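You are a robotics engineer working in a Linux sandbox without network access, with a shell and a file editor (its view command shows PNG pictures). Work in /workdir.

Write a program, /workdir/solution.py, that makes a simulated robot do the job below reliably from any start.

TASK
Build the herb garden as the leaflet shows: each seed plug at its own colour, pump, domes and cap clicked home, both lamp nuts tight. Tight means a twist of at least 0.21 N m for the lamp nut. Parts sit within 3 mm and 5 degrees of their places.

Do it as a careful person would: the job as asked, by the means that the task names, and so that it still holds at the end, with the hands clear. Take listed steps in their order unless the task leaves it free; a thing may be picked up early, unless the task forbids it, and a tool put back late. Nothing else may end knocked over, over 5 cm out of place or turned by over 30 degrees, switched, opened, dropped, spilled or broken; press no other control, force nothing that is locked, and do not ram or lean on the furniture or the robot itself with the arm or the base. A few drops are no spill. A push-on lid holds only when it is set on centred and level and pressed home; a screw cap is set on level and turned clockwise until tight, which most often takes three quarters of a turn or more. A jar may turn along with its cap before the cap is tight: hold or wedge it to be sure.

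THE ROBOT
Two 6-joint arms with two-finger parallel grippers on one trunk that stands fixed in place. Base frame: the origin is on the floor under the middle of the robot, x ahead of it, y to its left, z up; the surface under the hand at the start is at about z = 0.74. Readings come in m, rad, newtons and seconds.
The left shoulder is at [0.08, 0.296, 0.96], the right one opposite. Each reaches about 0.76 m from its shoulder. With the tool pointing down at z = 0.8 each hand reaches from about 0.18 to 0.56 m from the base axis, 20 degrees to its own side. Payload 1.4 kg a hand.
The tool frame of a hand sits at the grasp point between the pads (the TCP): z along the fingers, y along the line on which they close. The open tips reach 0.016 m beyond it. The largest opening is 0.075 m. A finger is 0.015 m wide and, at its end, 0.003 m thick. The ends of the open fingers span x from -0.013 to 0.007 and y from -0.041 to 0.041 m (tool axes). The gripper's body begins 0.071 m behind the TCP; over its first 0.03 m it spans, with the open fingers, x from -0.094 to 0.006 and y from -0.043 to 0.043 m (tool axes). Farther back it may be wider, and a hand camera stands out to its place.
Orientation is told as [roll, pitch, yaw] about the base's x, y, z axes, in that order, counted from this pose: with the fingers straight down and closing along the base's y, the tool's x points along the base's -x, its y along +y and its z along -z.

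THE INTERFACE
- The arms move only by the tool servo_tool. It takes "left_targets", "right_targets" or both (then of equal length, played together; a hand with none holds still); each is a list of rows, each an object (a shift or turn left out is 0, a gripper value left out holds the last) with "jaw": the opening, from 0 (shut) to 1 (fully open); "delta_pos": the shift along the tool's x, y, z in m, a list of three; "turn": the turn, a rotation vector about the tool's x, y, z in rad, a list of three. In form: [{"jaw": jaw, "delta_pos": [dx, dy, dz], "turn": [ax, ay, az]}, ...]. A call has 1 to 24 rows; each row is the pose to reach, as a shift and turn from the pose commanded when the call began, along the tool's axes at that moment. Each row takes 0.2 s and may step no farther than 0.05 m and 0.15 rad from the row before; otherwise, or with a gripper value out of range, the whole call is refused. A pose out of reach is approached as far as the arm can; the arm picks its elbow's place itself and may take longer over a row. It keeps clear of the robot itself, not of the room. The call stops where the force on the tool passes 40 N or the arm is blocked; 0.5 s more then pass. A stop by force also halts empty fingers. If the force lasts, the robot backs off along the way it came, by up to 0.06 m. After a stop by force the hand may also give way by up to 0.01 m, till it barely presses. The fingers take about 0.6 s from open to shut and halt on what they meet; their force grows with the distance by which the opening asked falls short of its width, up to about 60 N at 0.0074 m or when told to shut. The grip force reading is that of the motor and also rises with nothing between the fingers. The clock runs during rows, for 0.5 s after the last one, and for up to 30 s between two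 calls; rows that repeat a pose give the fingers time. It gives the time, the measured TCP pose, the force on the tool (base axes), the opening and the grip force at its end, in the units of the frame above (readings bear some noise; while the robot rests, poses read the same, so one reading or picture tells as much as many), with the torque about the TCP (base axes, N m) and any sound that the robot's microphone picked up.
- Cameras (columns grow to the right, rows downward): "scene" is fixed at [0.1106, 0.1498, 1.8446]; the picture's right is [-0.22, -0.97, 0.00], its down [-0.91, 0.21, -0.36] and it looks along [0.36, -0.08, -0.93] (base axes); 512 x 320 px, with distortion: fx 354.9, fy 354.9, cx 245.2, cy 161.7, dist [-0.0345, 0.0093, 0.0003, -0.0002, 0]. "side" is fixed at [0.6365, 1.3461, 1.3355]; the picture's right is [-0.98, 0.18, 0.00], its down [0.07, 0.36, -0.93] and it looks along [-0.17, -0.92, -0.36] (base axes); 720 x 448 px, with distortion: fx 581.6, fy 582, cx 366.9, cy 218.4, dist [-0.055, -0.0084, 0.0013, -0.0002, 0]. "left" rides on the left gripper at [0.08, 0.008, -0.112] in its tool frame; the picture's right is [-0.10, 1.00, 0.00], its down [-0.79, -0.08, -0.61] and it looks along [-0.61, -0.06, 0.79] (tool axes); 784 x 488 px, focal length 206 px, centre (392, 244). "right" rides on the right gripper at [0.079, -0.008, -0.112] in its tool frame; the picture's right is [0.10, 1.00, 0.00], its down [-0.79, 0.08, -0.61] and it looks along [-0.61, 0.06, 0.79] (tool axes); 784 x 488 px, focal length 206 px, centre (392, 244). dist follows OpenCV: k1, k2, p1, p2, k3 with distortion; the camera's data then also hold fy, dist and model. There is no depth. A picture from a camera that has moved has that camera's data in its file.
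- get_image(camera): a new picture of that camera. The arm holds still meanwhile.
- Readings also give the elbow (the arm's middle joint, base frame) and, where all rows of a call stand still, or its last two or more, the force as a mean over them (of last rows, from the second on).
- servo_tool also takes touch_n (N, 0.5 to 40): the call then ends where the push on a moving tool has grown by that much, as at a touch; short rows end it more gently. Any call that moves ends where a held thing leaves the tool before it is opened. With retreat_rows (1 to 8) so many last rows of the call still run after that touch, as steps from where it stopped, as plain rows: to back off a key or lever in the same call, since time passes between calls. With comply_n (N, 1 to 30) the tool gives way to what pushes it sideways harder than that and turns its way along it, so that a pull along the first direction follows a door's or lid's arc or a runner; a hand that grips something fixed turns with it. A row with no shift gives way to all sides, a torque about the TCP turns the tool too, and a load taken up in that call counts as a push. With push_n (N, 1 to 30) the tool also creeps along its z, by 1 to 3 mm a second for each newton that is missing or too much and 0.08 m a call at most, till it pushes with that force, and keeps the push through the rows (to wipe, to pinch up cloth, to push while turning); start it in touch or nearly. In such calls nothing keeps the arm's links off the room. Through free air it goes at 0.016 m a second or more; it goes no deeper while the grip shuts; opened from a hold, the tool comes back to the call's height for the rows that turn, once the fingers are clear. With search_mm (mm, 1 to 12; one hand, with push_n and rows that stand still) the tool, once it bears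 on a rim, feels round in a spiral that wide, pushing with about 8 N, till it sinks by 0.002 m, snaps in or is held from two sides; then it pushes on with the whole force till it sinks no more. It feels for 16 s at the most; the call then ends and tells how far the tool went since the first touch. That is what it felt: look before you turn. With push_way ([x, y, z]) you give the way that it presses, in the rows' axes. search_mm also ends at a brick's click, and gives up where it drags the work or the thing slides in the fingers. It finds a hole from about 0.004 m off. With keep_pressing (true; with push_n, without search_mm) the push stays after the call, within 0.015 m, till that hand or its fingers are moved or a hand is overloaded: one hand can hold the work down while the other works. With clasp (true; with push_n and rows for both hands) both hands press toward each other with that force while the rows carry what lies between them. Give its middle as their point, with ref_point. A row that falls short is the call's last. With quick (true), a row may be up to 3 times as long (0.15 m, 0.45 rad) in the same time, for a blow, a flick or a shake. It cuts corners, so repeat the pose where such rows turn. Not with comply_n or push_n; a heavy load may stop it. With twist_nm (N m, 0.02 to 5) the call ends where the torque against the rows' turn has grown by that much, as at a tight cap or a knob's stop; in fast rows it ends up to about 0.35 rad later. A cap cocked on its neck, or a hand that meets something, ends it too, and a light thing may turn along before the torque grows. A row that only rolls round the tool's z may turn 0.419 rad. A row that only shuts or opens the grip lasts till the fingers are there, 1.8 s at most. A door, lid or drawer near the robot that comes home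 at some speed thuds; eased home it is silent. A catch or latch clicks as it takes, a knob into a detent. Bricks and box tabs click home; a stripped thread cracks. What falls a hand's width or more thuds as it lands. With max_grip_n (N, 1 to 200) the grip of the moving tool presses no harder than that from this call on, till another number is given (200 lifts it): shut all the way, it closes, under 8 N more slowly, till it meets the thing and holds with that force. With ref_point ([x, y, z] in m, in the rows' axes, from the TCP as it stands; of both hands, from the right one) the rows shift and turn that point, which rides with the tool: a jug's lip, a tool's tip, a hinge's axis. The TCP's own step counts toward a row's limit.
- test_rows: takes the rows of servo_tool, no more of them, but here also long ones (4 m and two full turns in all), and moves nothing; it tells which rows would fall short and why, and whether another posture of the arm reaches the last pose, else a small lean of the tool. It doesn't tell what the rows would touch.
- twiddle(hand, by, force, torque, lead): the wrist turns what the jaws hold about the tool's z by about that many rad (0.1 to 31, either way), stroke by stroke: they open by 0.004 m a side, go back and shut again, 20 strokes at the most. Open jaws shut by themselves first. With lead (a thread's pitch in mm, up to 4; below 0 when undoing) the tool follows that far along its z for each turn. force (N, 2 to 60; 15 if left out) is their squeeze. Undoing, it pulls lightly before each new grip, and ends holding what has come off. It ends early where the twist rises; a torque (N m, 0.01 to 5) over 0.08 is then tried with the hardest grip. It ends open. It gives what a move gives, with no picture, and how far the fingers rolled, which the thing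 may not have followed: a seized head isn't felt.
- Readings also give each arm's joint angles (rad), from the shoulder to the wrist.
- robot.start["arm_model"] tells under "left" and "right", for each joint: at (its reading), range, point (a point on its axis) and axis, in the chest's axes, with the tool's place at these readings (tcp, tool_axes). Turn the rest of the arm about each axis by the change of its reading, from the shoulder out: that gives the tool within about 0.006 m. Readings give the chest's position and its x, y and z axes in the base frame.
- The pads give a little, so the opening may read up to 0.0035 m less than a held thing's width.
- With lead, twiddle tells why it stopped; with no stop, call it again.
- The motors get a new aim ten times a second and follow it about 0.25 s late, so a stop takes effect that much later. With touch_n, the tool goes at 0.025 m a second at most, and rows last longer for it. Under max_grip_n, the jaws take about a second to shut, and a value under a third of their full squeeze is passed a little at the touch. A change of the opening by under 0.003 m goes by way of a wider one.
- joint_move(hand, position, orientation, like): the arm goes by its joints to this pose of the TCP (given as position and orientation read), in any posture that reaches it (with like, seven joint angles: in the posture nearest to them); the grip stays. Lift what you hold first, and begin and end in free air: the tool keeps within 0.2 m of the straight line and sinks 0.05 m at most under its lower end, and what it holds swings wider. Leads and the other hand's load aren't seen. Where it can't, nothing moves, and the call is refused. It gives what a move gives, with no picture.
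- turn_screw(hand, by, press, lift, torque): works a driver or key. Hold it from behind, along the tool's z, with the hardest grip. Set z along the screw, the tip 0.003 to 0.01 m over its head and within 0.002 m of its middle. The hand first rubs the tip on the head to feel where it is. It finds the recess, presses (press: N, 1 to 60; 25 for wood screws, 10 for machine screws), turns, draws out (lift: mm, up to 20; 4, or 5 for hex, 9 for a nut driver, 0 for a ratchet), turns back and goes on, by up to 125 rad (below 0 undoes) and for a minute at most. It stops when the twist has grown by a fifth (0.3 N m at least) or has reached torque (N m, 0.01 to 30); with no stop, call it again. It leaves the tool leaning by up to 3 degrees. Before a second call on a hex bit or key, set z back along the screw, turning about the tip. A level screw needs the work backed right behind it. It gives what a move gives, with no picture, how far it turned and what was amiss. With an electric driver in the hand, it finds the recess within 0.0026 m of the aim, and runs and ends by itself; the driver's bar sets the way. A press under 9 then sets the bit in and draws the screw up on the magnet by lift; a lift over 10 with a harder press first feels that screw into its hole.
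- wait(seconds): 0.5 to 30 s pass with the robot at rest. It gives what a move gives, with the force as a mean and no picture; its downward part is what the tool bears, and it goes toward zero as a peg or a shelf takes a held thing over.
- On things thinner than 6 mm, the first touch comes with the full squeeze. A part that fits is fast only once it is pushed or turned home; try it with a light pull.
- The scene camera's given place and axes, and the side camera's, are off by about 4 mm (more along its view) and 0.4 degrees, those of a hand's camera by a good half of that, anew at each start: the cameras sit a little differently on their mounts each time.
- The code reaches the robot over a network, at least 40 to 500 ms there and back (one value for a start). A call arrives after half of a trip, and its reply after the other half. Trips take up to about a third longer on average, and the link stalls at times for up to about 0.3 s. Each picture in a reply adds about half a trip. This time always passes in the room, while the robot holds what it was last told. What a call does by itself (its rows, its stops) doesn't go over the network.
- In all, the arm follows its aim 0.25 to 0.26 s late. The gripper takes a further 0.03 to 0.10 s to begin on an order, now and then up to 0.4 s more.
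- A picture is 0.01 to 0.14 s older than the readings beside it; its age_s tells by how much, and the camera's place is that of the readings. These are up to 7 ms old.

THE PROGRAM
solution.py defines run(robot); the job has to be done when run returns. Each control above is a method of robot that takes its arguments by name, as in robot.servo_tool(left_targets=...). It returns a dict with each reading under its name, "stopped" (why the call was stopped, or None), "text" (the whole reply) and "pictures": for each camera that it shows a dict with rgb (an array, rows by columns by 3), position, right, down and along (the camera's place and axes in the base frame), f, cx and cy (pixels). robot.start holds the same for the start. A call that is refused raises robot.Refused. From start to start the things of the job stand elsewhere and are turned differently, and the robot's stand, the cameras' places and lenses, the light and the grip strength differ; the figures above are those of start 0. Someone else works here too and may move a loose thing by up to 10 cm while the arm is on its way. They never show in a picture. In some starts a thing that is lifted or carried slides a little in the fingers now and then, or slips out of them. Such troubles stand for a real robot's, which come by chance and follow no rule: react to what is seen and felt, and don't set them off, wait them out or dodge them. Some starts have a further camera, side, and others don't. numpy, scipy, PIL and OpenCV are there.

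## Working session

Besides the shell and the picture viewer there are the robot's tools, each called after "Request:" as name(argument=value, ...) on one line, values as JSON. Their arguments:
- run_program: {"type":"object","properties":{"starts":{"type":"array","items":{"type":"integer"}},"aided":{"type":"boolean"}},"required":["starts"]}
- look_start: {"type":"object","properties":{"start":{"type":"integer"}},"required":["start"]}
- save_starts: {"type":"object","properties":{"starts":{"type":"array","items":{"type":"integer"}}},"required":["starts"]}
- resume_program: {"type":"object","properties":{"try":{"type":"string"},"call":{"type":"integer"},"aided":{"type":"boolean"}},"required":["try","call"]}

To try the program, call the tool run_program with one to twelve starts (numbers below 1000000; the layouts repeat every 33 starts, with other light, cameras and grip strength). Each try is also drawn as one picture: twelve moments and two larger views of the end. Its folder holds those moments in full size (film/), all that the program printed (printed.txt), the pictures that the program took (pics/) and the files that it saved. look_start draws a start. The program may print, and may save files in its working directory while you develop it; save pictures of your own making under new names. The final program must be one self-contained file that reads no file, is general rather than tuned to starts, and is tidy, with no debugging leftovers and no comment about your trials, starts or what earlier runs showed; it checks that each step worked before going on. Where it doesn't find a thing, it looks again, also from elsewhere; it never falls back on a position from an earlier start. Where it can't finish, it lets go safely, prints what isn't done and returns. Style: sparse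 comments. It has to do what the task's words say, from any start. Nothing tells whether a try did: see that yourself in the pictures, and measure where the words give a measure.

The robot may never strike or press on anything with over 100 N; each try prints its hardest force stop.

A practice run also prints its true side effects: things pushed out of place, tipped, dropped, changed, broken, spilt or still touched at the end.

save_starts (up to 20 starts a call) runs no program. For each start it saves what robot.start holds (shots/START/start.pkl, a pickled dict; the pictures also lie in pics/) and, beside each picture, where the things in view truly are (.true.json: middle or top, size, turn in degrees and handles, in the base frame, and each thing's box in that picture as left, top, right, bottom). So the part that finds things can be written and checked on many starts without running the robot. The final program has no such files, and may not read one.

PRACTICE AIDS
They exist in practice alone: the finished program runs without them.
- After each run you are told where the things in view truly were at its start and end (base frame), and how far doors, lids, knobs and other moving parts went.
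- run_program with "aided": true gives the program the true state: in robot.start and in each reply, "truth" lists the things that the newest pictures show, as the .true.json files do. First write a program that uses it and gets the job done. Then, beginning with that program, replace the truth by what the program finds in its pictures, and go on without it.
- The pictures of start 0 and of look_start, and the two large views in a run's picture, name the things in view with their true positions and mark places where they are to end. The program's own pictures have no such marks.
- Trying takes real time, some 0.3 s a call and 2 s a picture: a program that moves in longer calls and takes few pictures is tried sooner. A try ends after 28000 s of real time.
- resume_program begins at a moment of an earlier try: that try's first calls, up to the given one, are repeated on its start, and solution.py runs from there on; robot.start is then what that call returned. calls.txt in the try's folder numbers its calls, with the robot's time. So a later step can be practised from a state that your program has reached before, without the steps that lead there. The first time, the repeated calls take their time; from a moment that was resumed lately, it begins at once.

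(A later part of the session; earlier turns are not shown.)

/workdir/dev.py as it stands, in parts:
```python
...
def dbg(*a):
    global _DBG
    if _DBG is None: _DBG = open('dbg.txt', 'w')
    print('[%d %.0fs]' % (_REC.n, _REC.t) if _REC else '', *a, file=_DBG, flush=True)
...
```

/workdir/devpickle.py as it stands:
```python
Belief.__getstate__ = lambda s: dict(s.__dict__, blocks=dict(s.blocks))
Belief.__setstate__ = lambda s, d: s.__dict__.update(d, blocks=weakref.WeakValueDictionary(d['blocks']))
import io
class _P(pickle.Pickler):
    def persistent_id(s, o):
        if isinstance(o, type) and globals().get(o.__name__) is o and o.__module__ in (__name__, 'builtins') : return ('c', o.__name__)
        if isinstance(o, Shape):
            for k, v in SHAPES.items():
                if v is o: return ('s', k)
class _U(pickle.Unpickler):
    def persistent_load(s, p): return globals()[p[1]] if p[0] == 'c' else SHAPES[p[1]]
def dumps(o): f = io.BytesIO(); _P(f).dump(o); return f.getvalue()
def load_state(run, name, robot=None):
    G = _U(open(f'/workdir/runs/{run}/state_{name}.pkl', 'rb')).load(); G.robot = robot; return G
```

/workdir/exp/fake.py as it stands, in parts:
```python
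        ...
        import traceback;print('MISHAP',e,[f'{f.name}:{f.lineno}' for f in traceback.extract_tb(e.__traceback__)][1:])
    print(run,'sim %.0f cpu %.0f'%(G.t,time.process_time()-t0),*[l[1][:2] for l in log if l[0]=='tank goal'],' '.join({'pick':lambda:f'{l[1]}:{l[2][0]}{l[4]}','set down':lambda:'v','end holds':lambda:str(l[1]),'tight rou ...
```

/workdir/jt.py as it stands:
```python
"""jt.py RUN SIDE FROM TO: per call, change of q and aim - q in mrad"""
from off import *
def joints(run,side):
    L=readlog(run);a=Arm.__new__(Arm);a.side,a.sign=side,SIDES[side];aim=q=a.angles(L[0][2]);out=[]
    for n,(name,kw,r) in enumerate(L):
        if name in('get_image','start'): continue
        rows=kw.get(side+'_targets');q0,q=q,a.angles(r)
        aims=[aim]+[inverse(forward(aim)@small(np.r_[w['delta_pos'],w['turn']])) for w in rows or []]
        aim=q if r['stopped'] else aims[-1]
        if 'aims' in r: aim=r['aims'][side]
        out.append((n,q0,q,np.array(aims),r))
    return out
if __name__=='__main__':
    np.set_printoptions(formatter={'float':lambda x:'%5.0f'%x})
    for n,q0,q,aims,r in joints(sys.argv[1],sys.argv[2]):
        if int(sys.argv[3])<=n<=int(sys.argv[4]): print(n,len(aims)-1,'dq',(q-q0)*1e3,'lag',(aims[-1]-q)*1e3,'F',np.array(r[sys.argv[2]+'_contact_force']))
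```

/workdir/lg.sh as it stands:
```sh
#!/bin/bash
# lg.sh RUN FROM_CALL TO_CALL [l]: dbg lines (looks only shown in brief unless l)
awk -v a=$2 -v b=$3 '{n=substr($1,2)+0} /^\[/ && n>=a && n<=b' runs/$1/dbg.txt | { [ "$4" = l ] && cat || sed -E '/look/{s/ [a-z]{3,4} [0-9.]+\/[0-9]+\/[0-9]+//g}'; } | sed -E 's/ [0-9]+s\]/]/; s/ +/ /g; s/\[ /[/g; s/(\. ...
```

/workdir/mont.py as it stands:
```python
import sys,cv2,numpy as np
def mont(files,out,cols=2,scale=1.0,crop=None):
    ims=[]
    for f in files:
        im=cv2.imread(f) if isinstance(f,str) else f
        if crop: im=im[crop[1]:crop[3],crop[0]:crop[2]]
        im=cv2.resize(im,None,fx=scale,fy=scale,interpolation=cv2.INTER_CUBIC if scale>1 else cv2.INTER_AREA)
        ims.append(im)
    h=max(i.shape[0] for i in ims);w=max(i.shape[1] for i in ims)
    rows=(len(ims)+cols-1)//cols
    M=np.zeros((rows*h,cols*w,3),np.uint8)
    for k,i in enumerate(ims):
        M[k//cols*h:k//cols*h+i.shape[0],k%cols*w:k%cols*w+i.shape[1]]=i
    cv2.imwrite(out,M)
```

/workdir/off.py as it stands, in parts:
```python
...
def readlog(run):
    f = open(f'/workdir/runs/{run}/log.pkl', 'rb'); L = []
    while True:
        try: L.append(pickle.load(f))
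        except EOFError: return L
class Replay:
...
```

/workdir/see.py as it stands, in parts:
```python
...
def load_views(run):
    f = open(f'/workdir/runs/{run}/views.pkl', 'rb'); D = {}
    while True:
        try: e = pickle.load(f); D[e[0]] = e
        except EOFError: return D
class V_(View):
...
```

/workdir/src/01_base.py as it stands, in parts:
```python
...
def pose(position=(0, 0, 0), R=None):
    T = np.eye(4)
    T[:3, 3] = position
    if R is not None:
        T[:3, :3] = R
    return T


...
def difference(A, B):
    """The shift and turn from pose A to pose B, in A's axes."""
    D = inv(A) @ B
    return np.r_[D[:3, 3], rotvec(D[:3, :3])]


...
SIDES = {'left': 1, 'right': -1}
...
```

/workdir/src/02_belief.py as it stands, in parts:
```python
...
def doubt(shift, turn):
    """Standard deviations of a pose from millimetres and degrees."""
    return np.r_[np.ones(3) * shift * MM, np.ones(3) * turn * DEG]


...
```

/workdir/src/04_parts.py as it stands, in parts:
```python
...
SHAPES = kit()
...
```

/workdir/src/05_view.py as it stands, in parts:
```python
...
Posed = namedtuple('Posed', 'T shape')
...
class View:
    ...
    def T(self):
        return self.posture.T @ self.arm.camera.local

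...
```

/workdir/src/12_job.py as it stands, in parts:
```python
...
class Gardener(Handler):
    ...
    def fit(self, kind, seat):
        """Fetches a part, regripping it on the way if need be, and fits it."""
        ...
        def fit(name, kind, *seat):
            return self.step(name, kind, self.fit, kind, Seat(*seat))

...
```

```bash
cd /workdir && ./lg.sh 022_start37 483 580 | grep -E "turned|stroke|on stud|>>|sunk" | sed -E 's/\.[0-9]+//g' | awk '{printf "%s;", $0}' | sed 's/turned/t/g; s/stroke/\nstroke/g' | cut -c1-420;  ./lg.sh 022_start37 328 580 | grep -E "stroke" | awk '{printf "%s;", $0}'; ls runs/022_start37; cat runs/022_start37/printed.txt | tail -5
```

```text
[484] sunk 2;[485] on stud [0 0 7];[486] t 0 [-9 -14 10 14 -5 -15] [0 -0 7];[487] t 8 [-5 -15 13 8 13 -17] [-0 -0 7 ];[488] t 16 [-1 -11 4 13 25 -19] [-1 -0 6];[493] 
stroke 0 18 10 32 [-2 0 6];[494] t 0 [-10 24 -15 -6 -10 -17] [-1 0 6 ];[495] t 8 [-10 12 -5 -7 -9 -11 ] [-0 0 6 ];[496] t 16 [-7 -19 19 16 -13 -17] [-0 -0 6];[497] t 24 [-4 -18 12 20 -14 -21] [-0 -1 5];[501] 
stroke 1 29 10 31 [-2 1 5];[502] t 0 [-8 0 5 -7 -11 -17 ] [-1 0 5];[503] t 8 [-10 -15 10 0 -5 -16] [-0 0 5];[504] t 16 [-8 -17 13 22 -4 -14] [-0 -0 5];[505] t 24 [-8 -17 12 20 -3 -15] [-0 -1 4];[509] 
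stroke 2 29 10 32 [-2 0 5];[510] t 0 [-8 -15 11 -7 -14 -16 ] [-2 0 5];[511] t 8 [-6 -18 15 -4 -16 -16] [-0 0 5];[512] t 16 [-4 -17 16 23 -16 -17] [0 -0 4];[513] t 24 [-5 -5 3 22 -12 -15 ] [-0 -0 4];[517] 
stroke 3 29 10 31 [-0 0 5];[518] t 0 [-7 -14 9 -7 -12 -18] [0 -0 4];[519] t 8 [-6 -14 9 -7 -13 -20] [0 -1 4];[520] t 16 [-4 -4 0 21 -11 -21] [0 -1 4];[521] t 24 [-5 22 -21 20 -4 -15] [-0 -0 4];[525] 
stroke 4 29 10 29 [-2 0 4];[526] t 0 [-10 -15 11 -8 -13 -16] [-1 1 4];[527] t 8 [-7 -15 11 -3 -15 -16] [-0 0 4];[528] t 16 [-0 2 -4 23 -11 -20] [0 -1 4];[529] t 24 [1 18 -11 20 -9 -19] [-0 -0 4];[533] 
stroke 5 29 10 31 [-0 1 3];[534] t 0 [-11 -14 11 -7 -8 -15] [0 1 3];[535] t 8 [-5 -16 12 -4 -6 -19] [1 0 2];[536] t 16 [2 10 -11 20 -2 -16] [1 -0 3];[537] t 24 [5 23 -18 19 -1 -18] [0 -1 2];[541] 
stroke 6 29 10 30 [-2 2 2];[542] t 0 [-4 -13 8 -2 -7 -19] [-1 2 2];[543] t 8 [3 -23 22 -8 -5 -18] [0 2 2];[544] t 16 [10 19 -14 25 -5 -19] [-0 1 2];[545] t 24 [10 21 -17 24 -3 -17] [-0 0 2];[549] 
stroke 7 29 10 33 [-2 2 1];[550] t 0 [-3 -16 12 -5 -8 -21] [-0 2 1];[551] t 8 [6 -18 14 -1 -3 -18 ] [0 2 1];[552] t 16 [6 21 -16 25 2 -12] [-0 1 1];[553] t 24 [8 24 -20 24 -3 -21] [-1 1 1 ];[557] 
stroke 8 29 10 29 [-1 3 1 ];[558] t 0 [-1 -11 7 0 -2 -17] [0 3 1];[559] t 8 [10 -17 15 -5 -2 -25] [1 1 1];[560] t 16 [9 22 -14 13 2 -17] [-1 0 1];[561] t 24 [9 22 -14 10 -3 -22] [-2 1 1];[565] 
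stroke 9 29 10 31 [-2 2 0];[566] t 0 [0 -16 12 -3 -7 -20] [-0 3 0];[567] t 8 [8 -14 8 2 -7 -21] [0 2 0];[568] t 16 [10 23 -19 28 -6 -20] [-0 0 0];[569] t 24 [8 21 -16 20 -1 -18] [-1 0 0];[573] 
stroke 10 29 10 32 [-1 4 -0 ];[574] t 0 [5 -15 11 1 -4 -22] [0 3 -0];[575] t 8 [7 -10 5 8 -2 -23] [1 2 -0];[576] t 16 [9 21 -15 19 -0 -22] [-1 0 -0];[577] >> stopped in row 6 (right hand): the held thing left the tool; the commanded pose is now the measured one;
[337] stroke 0 19 10 32.19 [-3.83 1.76 5.91];[346] stroke 1 29 10 30.09 [-4.43 2.10 5.29];[354] stroke 2 29 10 32.9 [-4.60 1.14 5.86];[362] stroke 3 29 14.0 29.6 [-4.46 1.57 5.23];[370] stroke 4 29 19.59 32.09 [-4.33 3.25 3.59];[378] stroke 5 29 19.59 26.3 [-0.47 3.56 2.32];[386] stroke 6 29 19.59 33.2 [0.87 3.60 1.28];[394] stroke 7 29 19.59 32.4 [1.32 4.78 0.50];[402] stroke 8 29 19.59 33.09 [0.63 4.04 1.60];[410] stroke 9 29 19.59 32.30 [0.63 3.25 2.81];[419] stroke 10 29 19.59 32.5 [0.51 3.36 3.11];[427] stroke 11 29 19.59 32.80 [1.64 5.67 1.58];[435] stroke 12 29 19.59 30.09 [-0.28 0.35 3.20];[444] stroke 13 29 19.59 33.09 [-2.31 0.88 2.88];[493] stroke 0 18 10 32.0 [-2.19 0.47 6.22];[501] stroke 1 29 10 31.39 [-2.70 1.20 5.45];[509] stroke 2 29 10 32.80 [-2.91 0.30 5.60];[517] stroke 3 29 10 31.5 [-0.64 0.81 5.05];[525] stroke 4 29 10 29.7 [-2.18 0.26 4.43];[533] stroke 5 29 10 31.7 [-0.7 1.30 3.22];[541] stroke 6 29 10 30.3 [-2.93 2.45 2.54];[549] stroke 7 29 10 33.09 [-2.30 2.96 1.89];[557] stroke 8 29 10 29.9 [-1.32 3.46 1.12 ];[565] stroke 9 29 10 31.6 [-2.28 2.90 0.95];[573] stroke 10 29 10 32.5 [-1.78 4.31 -0.29 ];calls.txt
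dbg.txt
film
film.png
log.pkl
pics
printed.txt
solution.py
state_cleared.pkl
state_lamp bar.pkl
state_nut 1.pkl
state_overstudleft.pkl
state_overstudright.pkl
state_post 1.pkl
state_post 2.pkl
state_survey.pkl
state_tank.pkl
views.pkl
ution.py", line 1660, in confirm
    raise Mishap(f'the {thing.kind} is not where it should be')
<run_path>.Mishap: the nut is not where it should be
```

```bash
cd /workdir && python see.py 022_start37 302:nut:50 329:nut:60 337:nut:60 378:nut:60 402:nut:60 444:nut:60 -n && cp v/a.png v/b.png && python see.py 022_start37 485:nut:60 517:nut:60 549:nut:60 573:nut:60 447:nut:60 308:nut:70 -n
```

```text
(no output)
```

View /workdir/v/b.png

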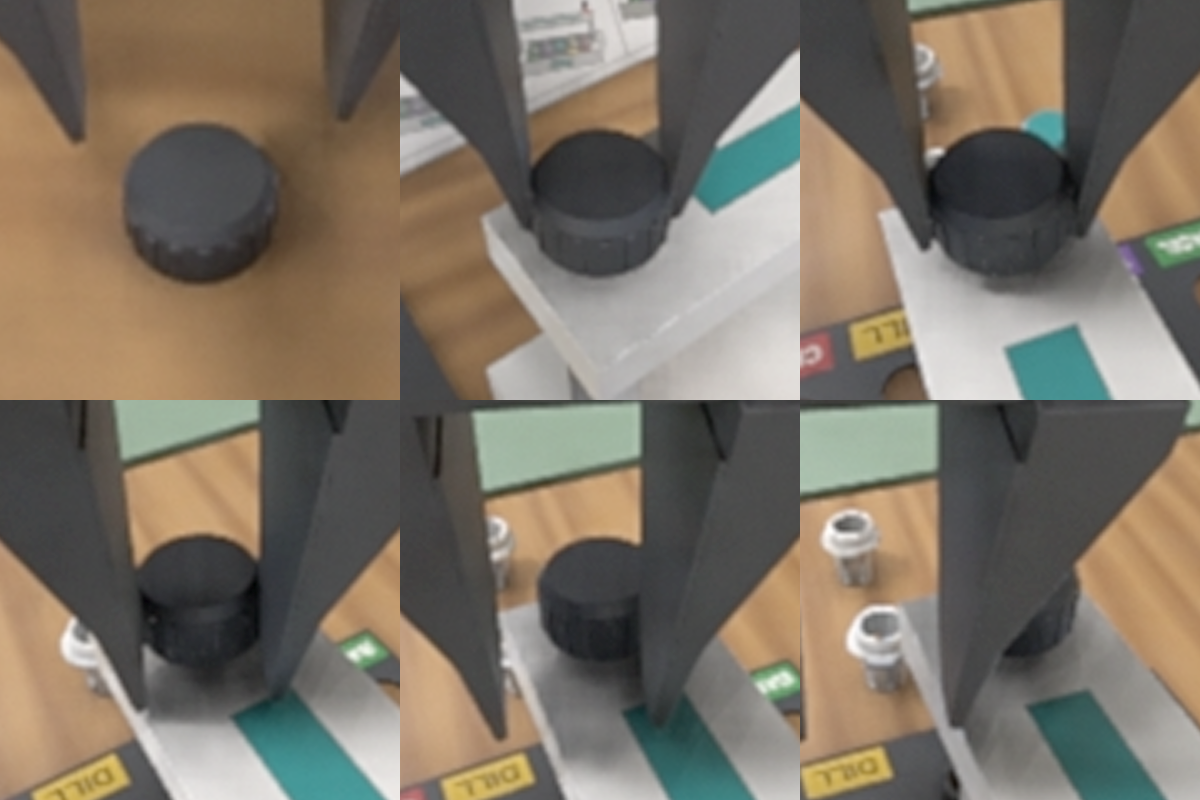

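View /workdir/v/a.png

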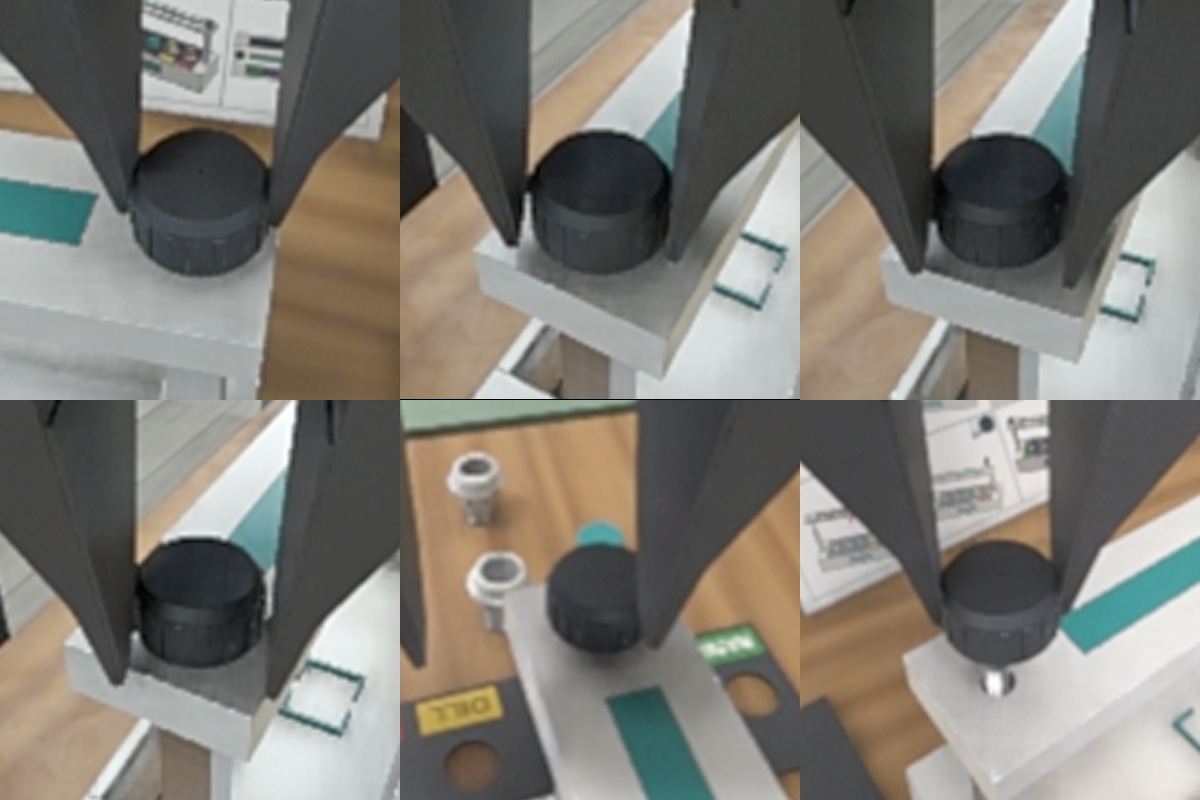

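```bash
cd /workdir && cat > q_.py <<'EOF'
from see import *
run='022_start37';R=Replay(run);D=load_views(run)
for n in sorted(D):
    if not (327<=n<=447 or 483<=n<=580): continue
    v=V_(R,D[n]);sg=SIDES[D[n][1]]
    bar=[T for k,T,_ in v.things if k=='bar'][0]
    others=[Posed(T,SHAPES[k]) for k,T,_ in v.things if k not in('bar','nut')]
    end=sg*np.sign(bar[1,0])
    N=bar@pose((end*0.166,0,0.0157+0.005))
    for it in range(2):
        mb=fit([v],bar,SHAPES['bar'],np.diag(doubt((2,2,0.5),0.3)**2),others+[Posed(N,SHAPES['nut'])])
        N=mb.T@pose((end*0.166,0,0.0157+0.005))
        m=fit([v],N,SHAPES['nut'],np.diag(doubt((0.7,0.7,3),(1,1,0))**2),others+[Posed(mb.T,SHAPES['bar'])]);N=m.T
    print(n,'%.2f %.2f'%(mb.support,m.support),(difference(mb.T@pose((end*0.166,0,0.0157)),m.T)/doubt(1,1)).round(1),round(m.T[2,3]*1000,1))
EOF
python q_.py; ls runs/022_start37/film runs/022_start37/pics | head -30; python - <<'EOF'
import sys;sys.path[:0]=['/workdir']
from off import *
L=readlog('022_start37')
for n in list(range(328,377))+list(range(484,578)):
    nm,kw,r=L[n]
    if nm=='servo_tool':
        s='left' if 'left_targets' in kw else 'right'
        print('%.2f'%r[s+'_wrist_torque'][2],end=' ')
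    else: print('|',n)
EOF
```

```text
327 0.97 0.91 [ 0.9 -1.  16.  -0.5  0.1  0. ] 961.5
329 0.97 0.93 [-0.9 -1.6  7.3  0.3 -0.3 -0. ] 952.7
337 0.99 0.70 [ 0.5 -1.3  5.7 -0.2 -0.6  0. ] 952.0
346 0.97 0.51 [-0.3 -0.5  6.  -0.5 -0.9  0. ] 952.5
354 0.97 0.54 [ 0.4 -1.4  4.8  0.1 -0.6 -0. ] 951.5
362 0.97 0.57 [ 0.6  0.4  4.8 -0.3 -0.4  0. ] 951.4
370 0.96 0.65 [ 0.6 -0.4  3.8  0.6 -0.9  0. ] 950.4
378 0.94 0.66 [ 0.2  0.1  3.6 -0.2 -0.4  0. ] 949.8
386 0.93 0.64 [ 2.   0.3  1.7 -1.1 -0.9 -0. ] 947.7
394 0.93 0.60 [ 0.3  0.7  2.8 -0.9 -0.8  0. ] 948.7
402 0.94 0.76 [ 0.3  1.1  4.2 -0.5 -0.3  0. ] 950.3
410 0.93 0.78 [-0.1 -0.6  5.  -0.1  0.2 -0. ] 951.0
419 0.94 0.77 [-0.2 -0.9  5.4  0.  -0.2 -0. ] 951.3
427 0.95 0.86 [-0.2 -0.9  5.1  0.4 -0.2  0. ] 950.8
435 0.95 0.84 [-0.   0.5  4.8  0.3 -0.3 -0. ] 950.4
444 0.95 0.79 [-0.1 -0.   3.8  0.  -0.2 -0. ] 949.0
447 0.95 0.88 [ 0.1 -0.   3.1 -0.1  0.1  0. ] 948.8
483 0.95 0.90 [-0.3 -0.5 10.9  0.1 -0.1  0. ] 957.3
485 0.95 0.96 [-0.1 -0.6  6.2  0.2  0.2 -0. ] 952.4
493 0.91 0.89 [-0.2  1.   6.4 -0.3 -0.4 -0. ] 952.2
501 0.96 0.89 [-0.3  1.4  6.2  0.1 -0.2 -0. ] 952.0
509 0.97 0.83 [-0.6  1.7  5.3  0.  -0.9 -0. ] 951.3
517 0.98 0.90 [-0.3  1.   5.3  0.5 -0.3  0. ] 951.2
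525 0.97 0.90 [-0.9  1.5  4.7  0.  -0.7 -0. ] 950.6
533 0.99 0.89 [-0.5  1.2  4.1  0.3 -0.6  0. ] 949.7
541 0.98 0.86 [ 0.   1.5  3.7  0.1 -1.1  0. ] 949.5
549 0.98 0.80 [ 0.4  1.6  3.1 -0.3 -0.7 -0. ] 949.1
557 0.98 0.88 [ 0.9 -0.7  2.5  0.1 -0.9  0. ] 948.3
565 0.98 0.90 [0.6 1.  3.1 0.1 0.1 0. ] 949.2
573 0.94 0.86 [ 1.1 -1.2  2.3  0.1 -0.5 -0. ] 948.1
runs/022_start37/film:
00_0s.png
01_65s.png
02_108s.png
03_157s.png
04_225s.png
05_315s.png
06_432s.png
07_597s.png
08_825s.png
09_968s.png
10_1135s.png
11_1264s.png

runs/022_start37/pics:
000_left.json
000_left.png
000_right.json
000_right.png
000_scene.json
000_scene.png
000_side.json
000_side.png
001_left.json
001_left.png
002_right.json
002_right.png
004_left.json
004_left.png
005_right.json
-0.04 | 329
0.11 0.12 0.11 0.01 -0.08 -0.03 0.03 | 337
0.11 0.10 0.08 0.13 -0.05 -0.06 -0.07 0.01 | 346
0.12 0.14 0.14 0.14 -0.04 -0.06 0.07 | 354
0.07 0.11 0.12 0.14 -0.05 -0.07 0.01 | 362
0.07 0.10 0.15 0.12 -0.05 -0.06 0.06 | 370
0.11 0.09 0.13 0.10 -0.04 -0.07 0.03 | 485
0.09 0.06 0.07 -0.04 -0.07 -0.04 0.02 | 493
0.08 0.09 0.06 0.09 -0.08 -0.02 0.00 | 501
0.05 0.09 0.13 0.09 -0.02 -0.07 -0.01 | 509
0.09 0.10 0.11 0.10 -0.01 -0.05 0.04 | 517
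0.07 0.08 0.09 0.06 -0.04 -0.06 0.01 | 525
0.08 0.08 0.09 0.13 -0.06 -0.06 0.02 | 533
0.07 0.11 0.08 0.10 -0.01 -0.06 0.04 | 541
0.08 0.07 0.10 0.08 -0.04 -0.04 0.05 | 549
0.09 0.08 0.13 0.08 -0.05 -0.03 0.03 | 557
0.07 0.08 0.11 0.10 -0.06 -0.03 0.02 | 565
0.05 0.08 0.08 0.13 -0.09 -0.02 0.02 | 573
0.09 0.09 0.13 -0.02 
```

```bash
cd /workdir && cat > ent.py <<'EOF'
"""ent.py RUN FROM TO: the last line-up before each dip, and how far it sank"""
import sys,re
run,a,b=sys.argv[1],int(sys.argv[2]),int(sys.argv[3]);last=None;k=0
for l in open(f'/workdir/runs/{run}/dbg.txt'):
    m=re.match(r'\[(\d+) \d+s\] +(.*)',l)
    if not m or not a<=int(m[1])<=b: continue
    t=re.sub(r' +',' ',re.sub(r'(\.\d)\d+',r'\1',m[2])).replace('[ ','[').replace(' ]',']')
    if t.startswith('line up'): last=t[8:].replace('seen ','').replace('height','h').replace('turn -0.0 ','').replace('turn 0.0 ','');k+=1
    elif t.startswith('sunk'):
        if last: print(f'\n{m[1]} n{k} {last} ->',end='');last=None;k=0
        print(t[4:],end='')
    elif t.startswith(('MISHAP','pick','pressed','in seat','in hand','>>','sought','down','set down','gripped')): print(f'\n  {m[1]}',t[:100],end='')
print()
EOF
python ent.py 022_start43 108 420; python ent.py 022_start35 108 372
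```

```text
  108 pick post right lean 50 cost 3.1 [0.4 -0.4 0.7]
  113 gripped post [-0.6]
  115 in hand [0.1 -0.0 2.3 0.3 -1.2 -0.8]
  115 set down post [0.3 0.2 0.7]
  127 pick post left lean 20 cost 1.2 [0.3 0.2 0.7]
  133 gripped post [-0.5]
  135 in hand [-0.7 -0.0 0.8 0.0 -0.6 -0.0]
150 n6 [-0.0 -0.3] tilt [0.5 1.2] h 14.2 -> -13.0 -13.2
154 n1 [-0.2 -0.1] tilt [0.4 1.2] h 13.1 -> -12.3 -12.5
158 n1 [-0.3 -0.3] tilt [0.3 0.9] h 12.8 -> -11.9 -12.2
171 n10 [-0.3 0.4] turn 0.2 tilt [0.3 0.2] h 12.5 -> -11.6 -11.5
181 n7 [0.0 -0.3] tilt [-0.0 -0.3] h 11.6 -> -10.3 -10.2
194 n10 [0.2 -0.2] tilt [0.1 -0.6] h 11.7 -> -10.8 -10.7
212 n15 [0.0 0.3] turn 0.1 tilt [0.1 -0.5] h 12.2 -> -10.7 -10.9
227 n12 [-0.5 -0.2] turn -0.1 tilt [0.0 -1.1] h 11.9 -> -10.7 -10.6
243 n13 [-0.3 -0.2] tilt [-0.0 -1.1] h 11.9 -> -10.9 -11.1
247 n1 [0.0 0.0] tilt [0.0 -1.3] h 11.7 -> -11.2 -11.0
  280 MISHAP in hand a part cannot be lined up with its place
310 n48 [-0.2 -0.2] tilt [0.7 1.6] h 18.9 -> -17.0 -17.0
326 n13 [0.1 -0.2] tilt [0.3 0.7] h 17.9 -> -16.4 -16.6
345 n16 [0.0 0.1] tilt [0.4 -0.8] h 17.0 -> -15.4 -15.5
374 n26 [-0.0 0.2] tilt [0.4 -1.5] h 16.4 -> -15.3 -15.3
380 n3 [0.2 0.4] turn 0.1 tilt [0.3 -1.8] h 16.9 -> -15.1 -15.2
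388 n5 [-0.0 -0.2] turn 0.2 tilt [0.5 -1.8] h 16.7 -> -15.6 -15.5
396 n5 [-0.1 -0.3] tilt [0.1 -3.0] h 16.2 -> -14.6 -15.1

  108 pick post right lean 50 cost 3.6 [0.5 -0.4 0.7]
  113 gripped post [-0.6]
  115 in hand [1.7 0.0 -2.0 0.0 0.2 -0.3]
137 n17 [0.3 -0.1] turn 0.1 tilt [0.2 -0.0] h 3.2 -> 1.6 1.6
156 n16 [0.1 -0.5] tilt [-0.0 -0.1] h 3.2 -> 0.6 0.4
160 n1 [0.1 0.2] turn -0.1 tilt [-0.0 -0.2] h 3.6 -> 0.7 0.9
180 n17 [0.4 0.4] tilt [-0.1 -0.4] h 7.4 -> 0.7 0.8
192 n9 [0.5 -0.0] turn -0.1 tilt [-0.8 0.0] h 4.4 -> -0.0 0.4
207 n12 [0.1 -0.1] tilt [-2.5 -0.2] h 2.5 -> 1.1 0.8
219 n9 [0.0 0.6] turn 0.2 tilt [-2.6 -0.0] h 3.9 -> 0.5 0.2
241 n19 [-0.7 -0.0] tilt [-2.3 -0.6] h 4.5 -> 0.7 0.7
261 n17 [0.2 -0.4] tilt [-2.3 -0.3] h 4.3 -> 0.4 0.4
273 n9 [-0.0 -0.1] turn 0.2 tilt [-3.2 -0.0] h 3.7 -> 0.5 0.1
306 n30 [-0.8 -0.3] tilt [-2.9 -0.5] h 4.1 -> 0.7 0.7
313 n4 [0.1 -0.1] turn -0.2 tilt [-2.6 -0.2] h 2.9 -> 0.9 1.0
330 n14 [0.4 0.0] tilt [-2.6 -0.0] h 3.7 -> 0.1 0.1
354 n21 [0.5 0.0] tilt [-2.4 -0.0] h 7.3 -> 1.0 -0.1
369 n12 [-0.5 0.1] turn 0.1 tilt [-3.4 0.0] h 0.7 -> 0.5 0.3
  371 MISHAP in hand a part does not go into its place
```

```bash
cd /workdir && python see.py 022_start43 149:post:25:0,0,0 149:post:70:0,0,150 && cp v/a.png v/b.png && python see.py 022_start35 136:post:25:0,0,0 155:post:25:0,0,0  && cp v/a.png v/c.png && python see.py 022_start35 136:post:25:0,0,0 -n && cp v/a.png v/d.png && python see.py 022_start43 149:post:25:0,0,0 -n && python - <<'EOF'
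import cv2,numpy as np
r=lambda n:cv2.imread(f'/workdir/v/{n}.png')
cv2.imwrite('/workdir/v/a.png',np.vstack([np.hstack([r('b'),r('a')]),np.hstack([r('c'),r('d')])]))
EOF
./lg.sh 022_start43 135 152 l; python jt.py 022_start43 left 138 153
```

```text
[135] look l deck 0.97/371/1 bar 0.00/360/38 tank 0.92/175/7 pump 0.94/27/0 POST 0.84/149/0
[135] in hand [-0.76 -0.04 0.89 0.07 -0.67 -0.03 ]
[137] look l bar 0.00/0/0 deck 0.97/312/0 pump 0.64/33/9 rack 0.82/31/0 TANK 0.90/254/4 POST 0.85/149/3
[138] approach [-1.71 -1.49 -7.08]
[139] approach [-0.69 -1.02 -7.35]
[140] approach [-1.66 -1.97 -7.12]
[141] approach [-2.73 -0.31 -7.17]
[142] approach [-2.12 -0.20 -7.38]
[144] look l deck 0.97/316/0 pump 0.66/39/5 rack 0.85/25/0 bask 0.88/96/5 TANK 0.90/256/2 POST 0.86/148/4
[144] line up seen [1.00 -1.83] turn -0.10 tilt [0.25 1.12] height 14.2
[145] line up [-3.98 1.87] turn -0.09 tilt [1.18 1.78] height 14.9
[146] line up [-1.45 2.30] turn 0.08 tilt [1.14 1.42] height 14.3
[147] line up [-2.14 0.48] turn 0.06 tilt [0.70 1.66] height 15.0
[148] line up [0.05 0.05] turn 0.08 tilt [0.63 1.31] height 14.6
[149] look l deck 0.97/314/0 pump 0.63/37/4 rack 0.82/26/0 bask 0.89/99/5 TANK 0.90/257/2 POST 0.84/147/2
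[149] line up seen [-0.06 -0.37] turn -0.01 tilt [0.56 1.22] height 14.2
[150] sunk -13.0
[151] sunk -13.2
138 4 dq [   10    13    -0     2     6    14] lag [    3    29    -1    15    10    12] F [   -1    -0     5]
139 5 dq [   -5    -0    -2     5    -2    -0] lag [   -1     1    27   -47    -3     0] F [    6    -2     6]
140 5 dq [    2    -2     6    -8    -2     0] lag [   -3     4    27   -45    -1    -1] F [    5    -1     8]
141 5 dq [   -2     0     1    -7     2     0] lag [   -2     4    26   -37    -1    -1] F [    5    -1     8]
142 5 dq [    0     2    -5     7    -2    -0] lag [   -2     2    31   -44    -0    -1] F [    5    -2     8]
143 5 dq [   -0    -6     9    -2     2     0] lag [   -1     8    22   -42    -1    -1] F [    5    -1     8]
145 5 dq [    2    -1     0   -16   -14    -0] lag [   -3    -4    -2   -20    -6    -1] F [   -3     1    -1]
146 5 dq [    1    -0     2     5    -0    -2] lag [   -0    -3    -4    17    -0   -13] F [    2    -1    -0]
147 5 dq [   -1    -1     0    -0    10     0] lag [    1    -2    -4    18     9    -1] F [    5    -1     1]
148 5 dq [   -0    -0     0     6    -1     0] lag [    1    -4    -4    13     1    -0] F [    2    -1    -0]
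150 4 dq [   -0     5    -2    -0    -0     0] lag [   -1    60    -2    -2    -1     0] F [   -7     3     6]
151 4 dq [    1     7   -11     7     0    -0] lag [   -1    55     7   -10    -1     0] F [   -8     2     5]
152 4 dq [   -1    -2    -0     1     1     0] lag [    2    29    -3    -5    -2     0] F [   -4    -0     3]
```

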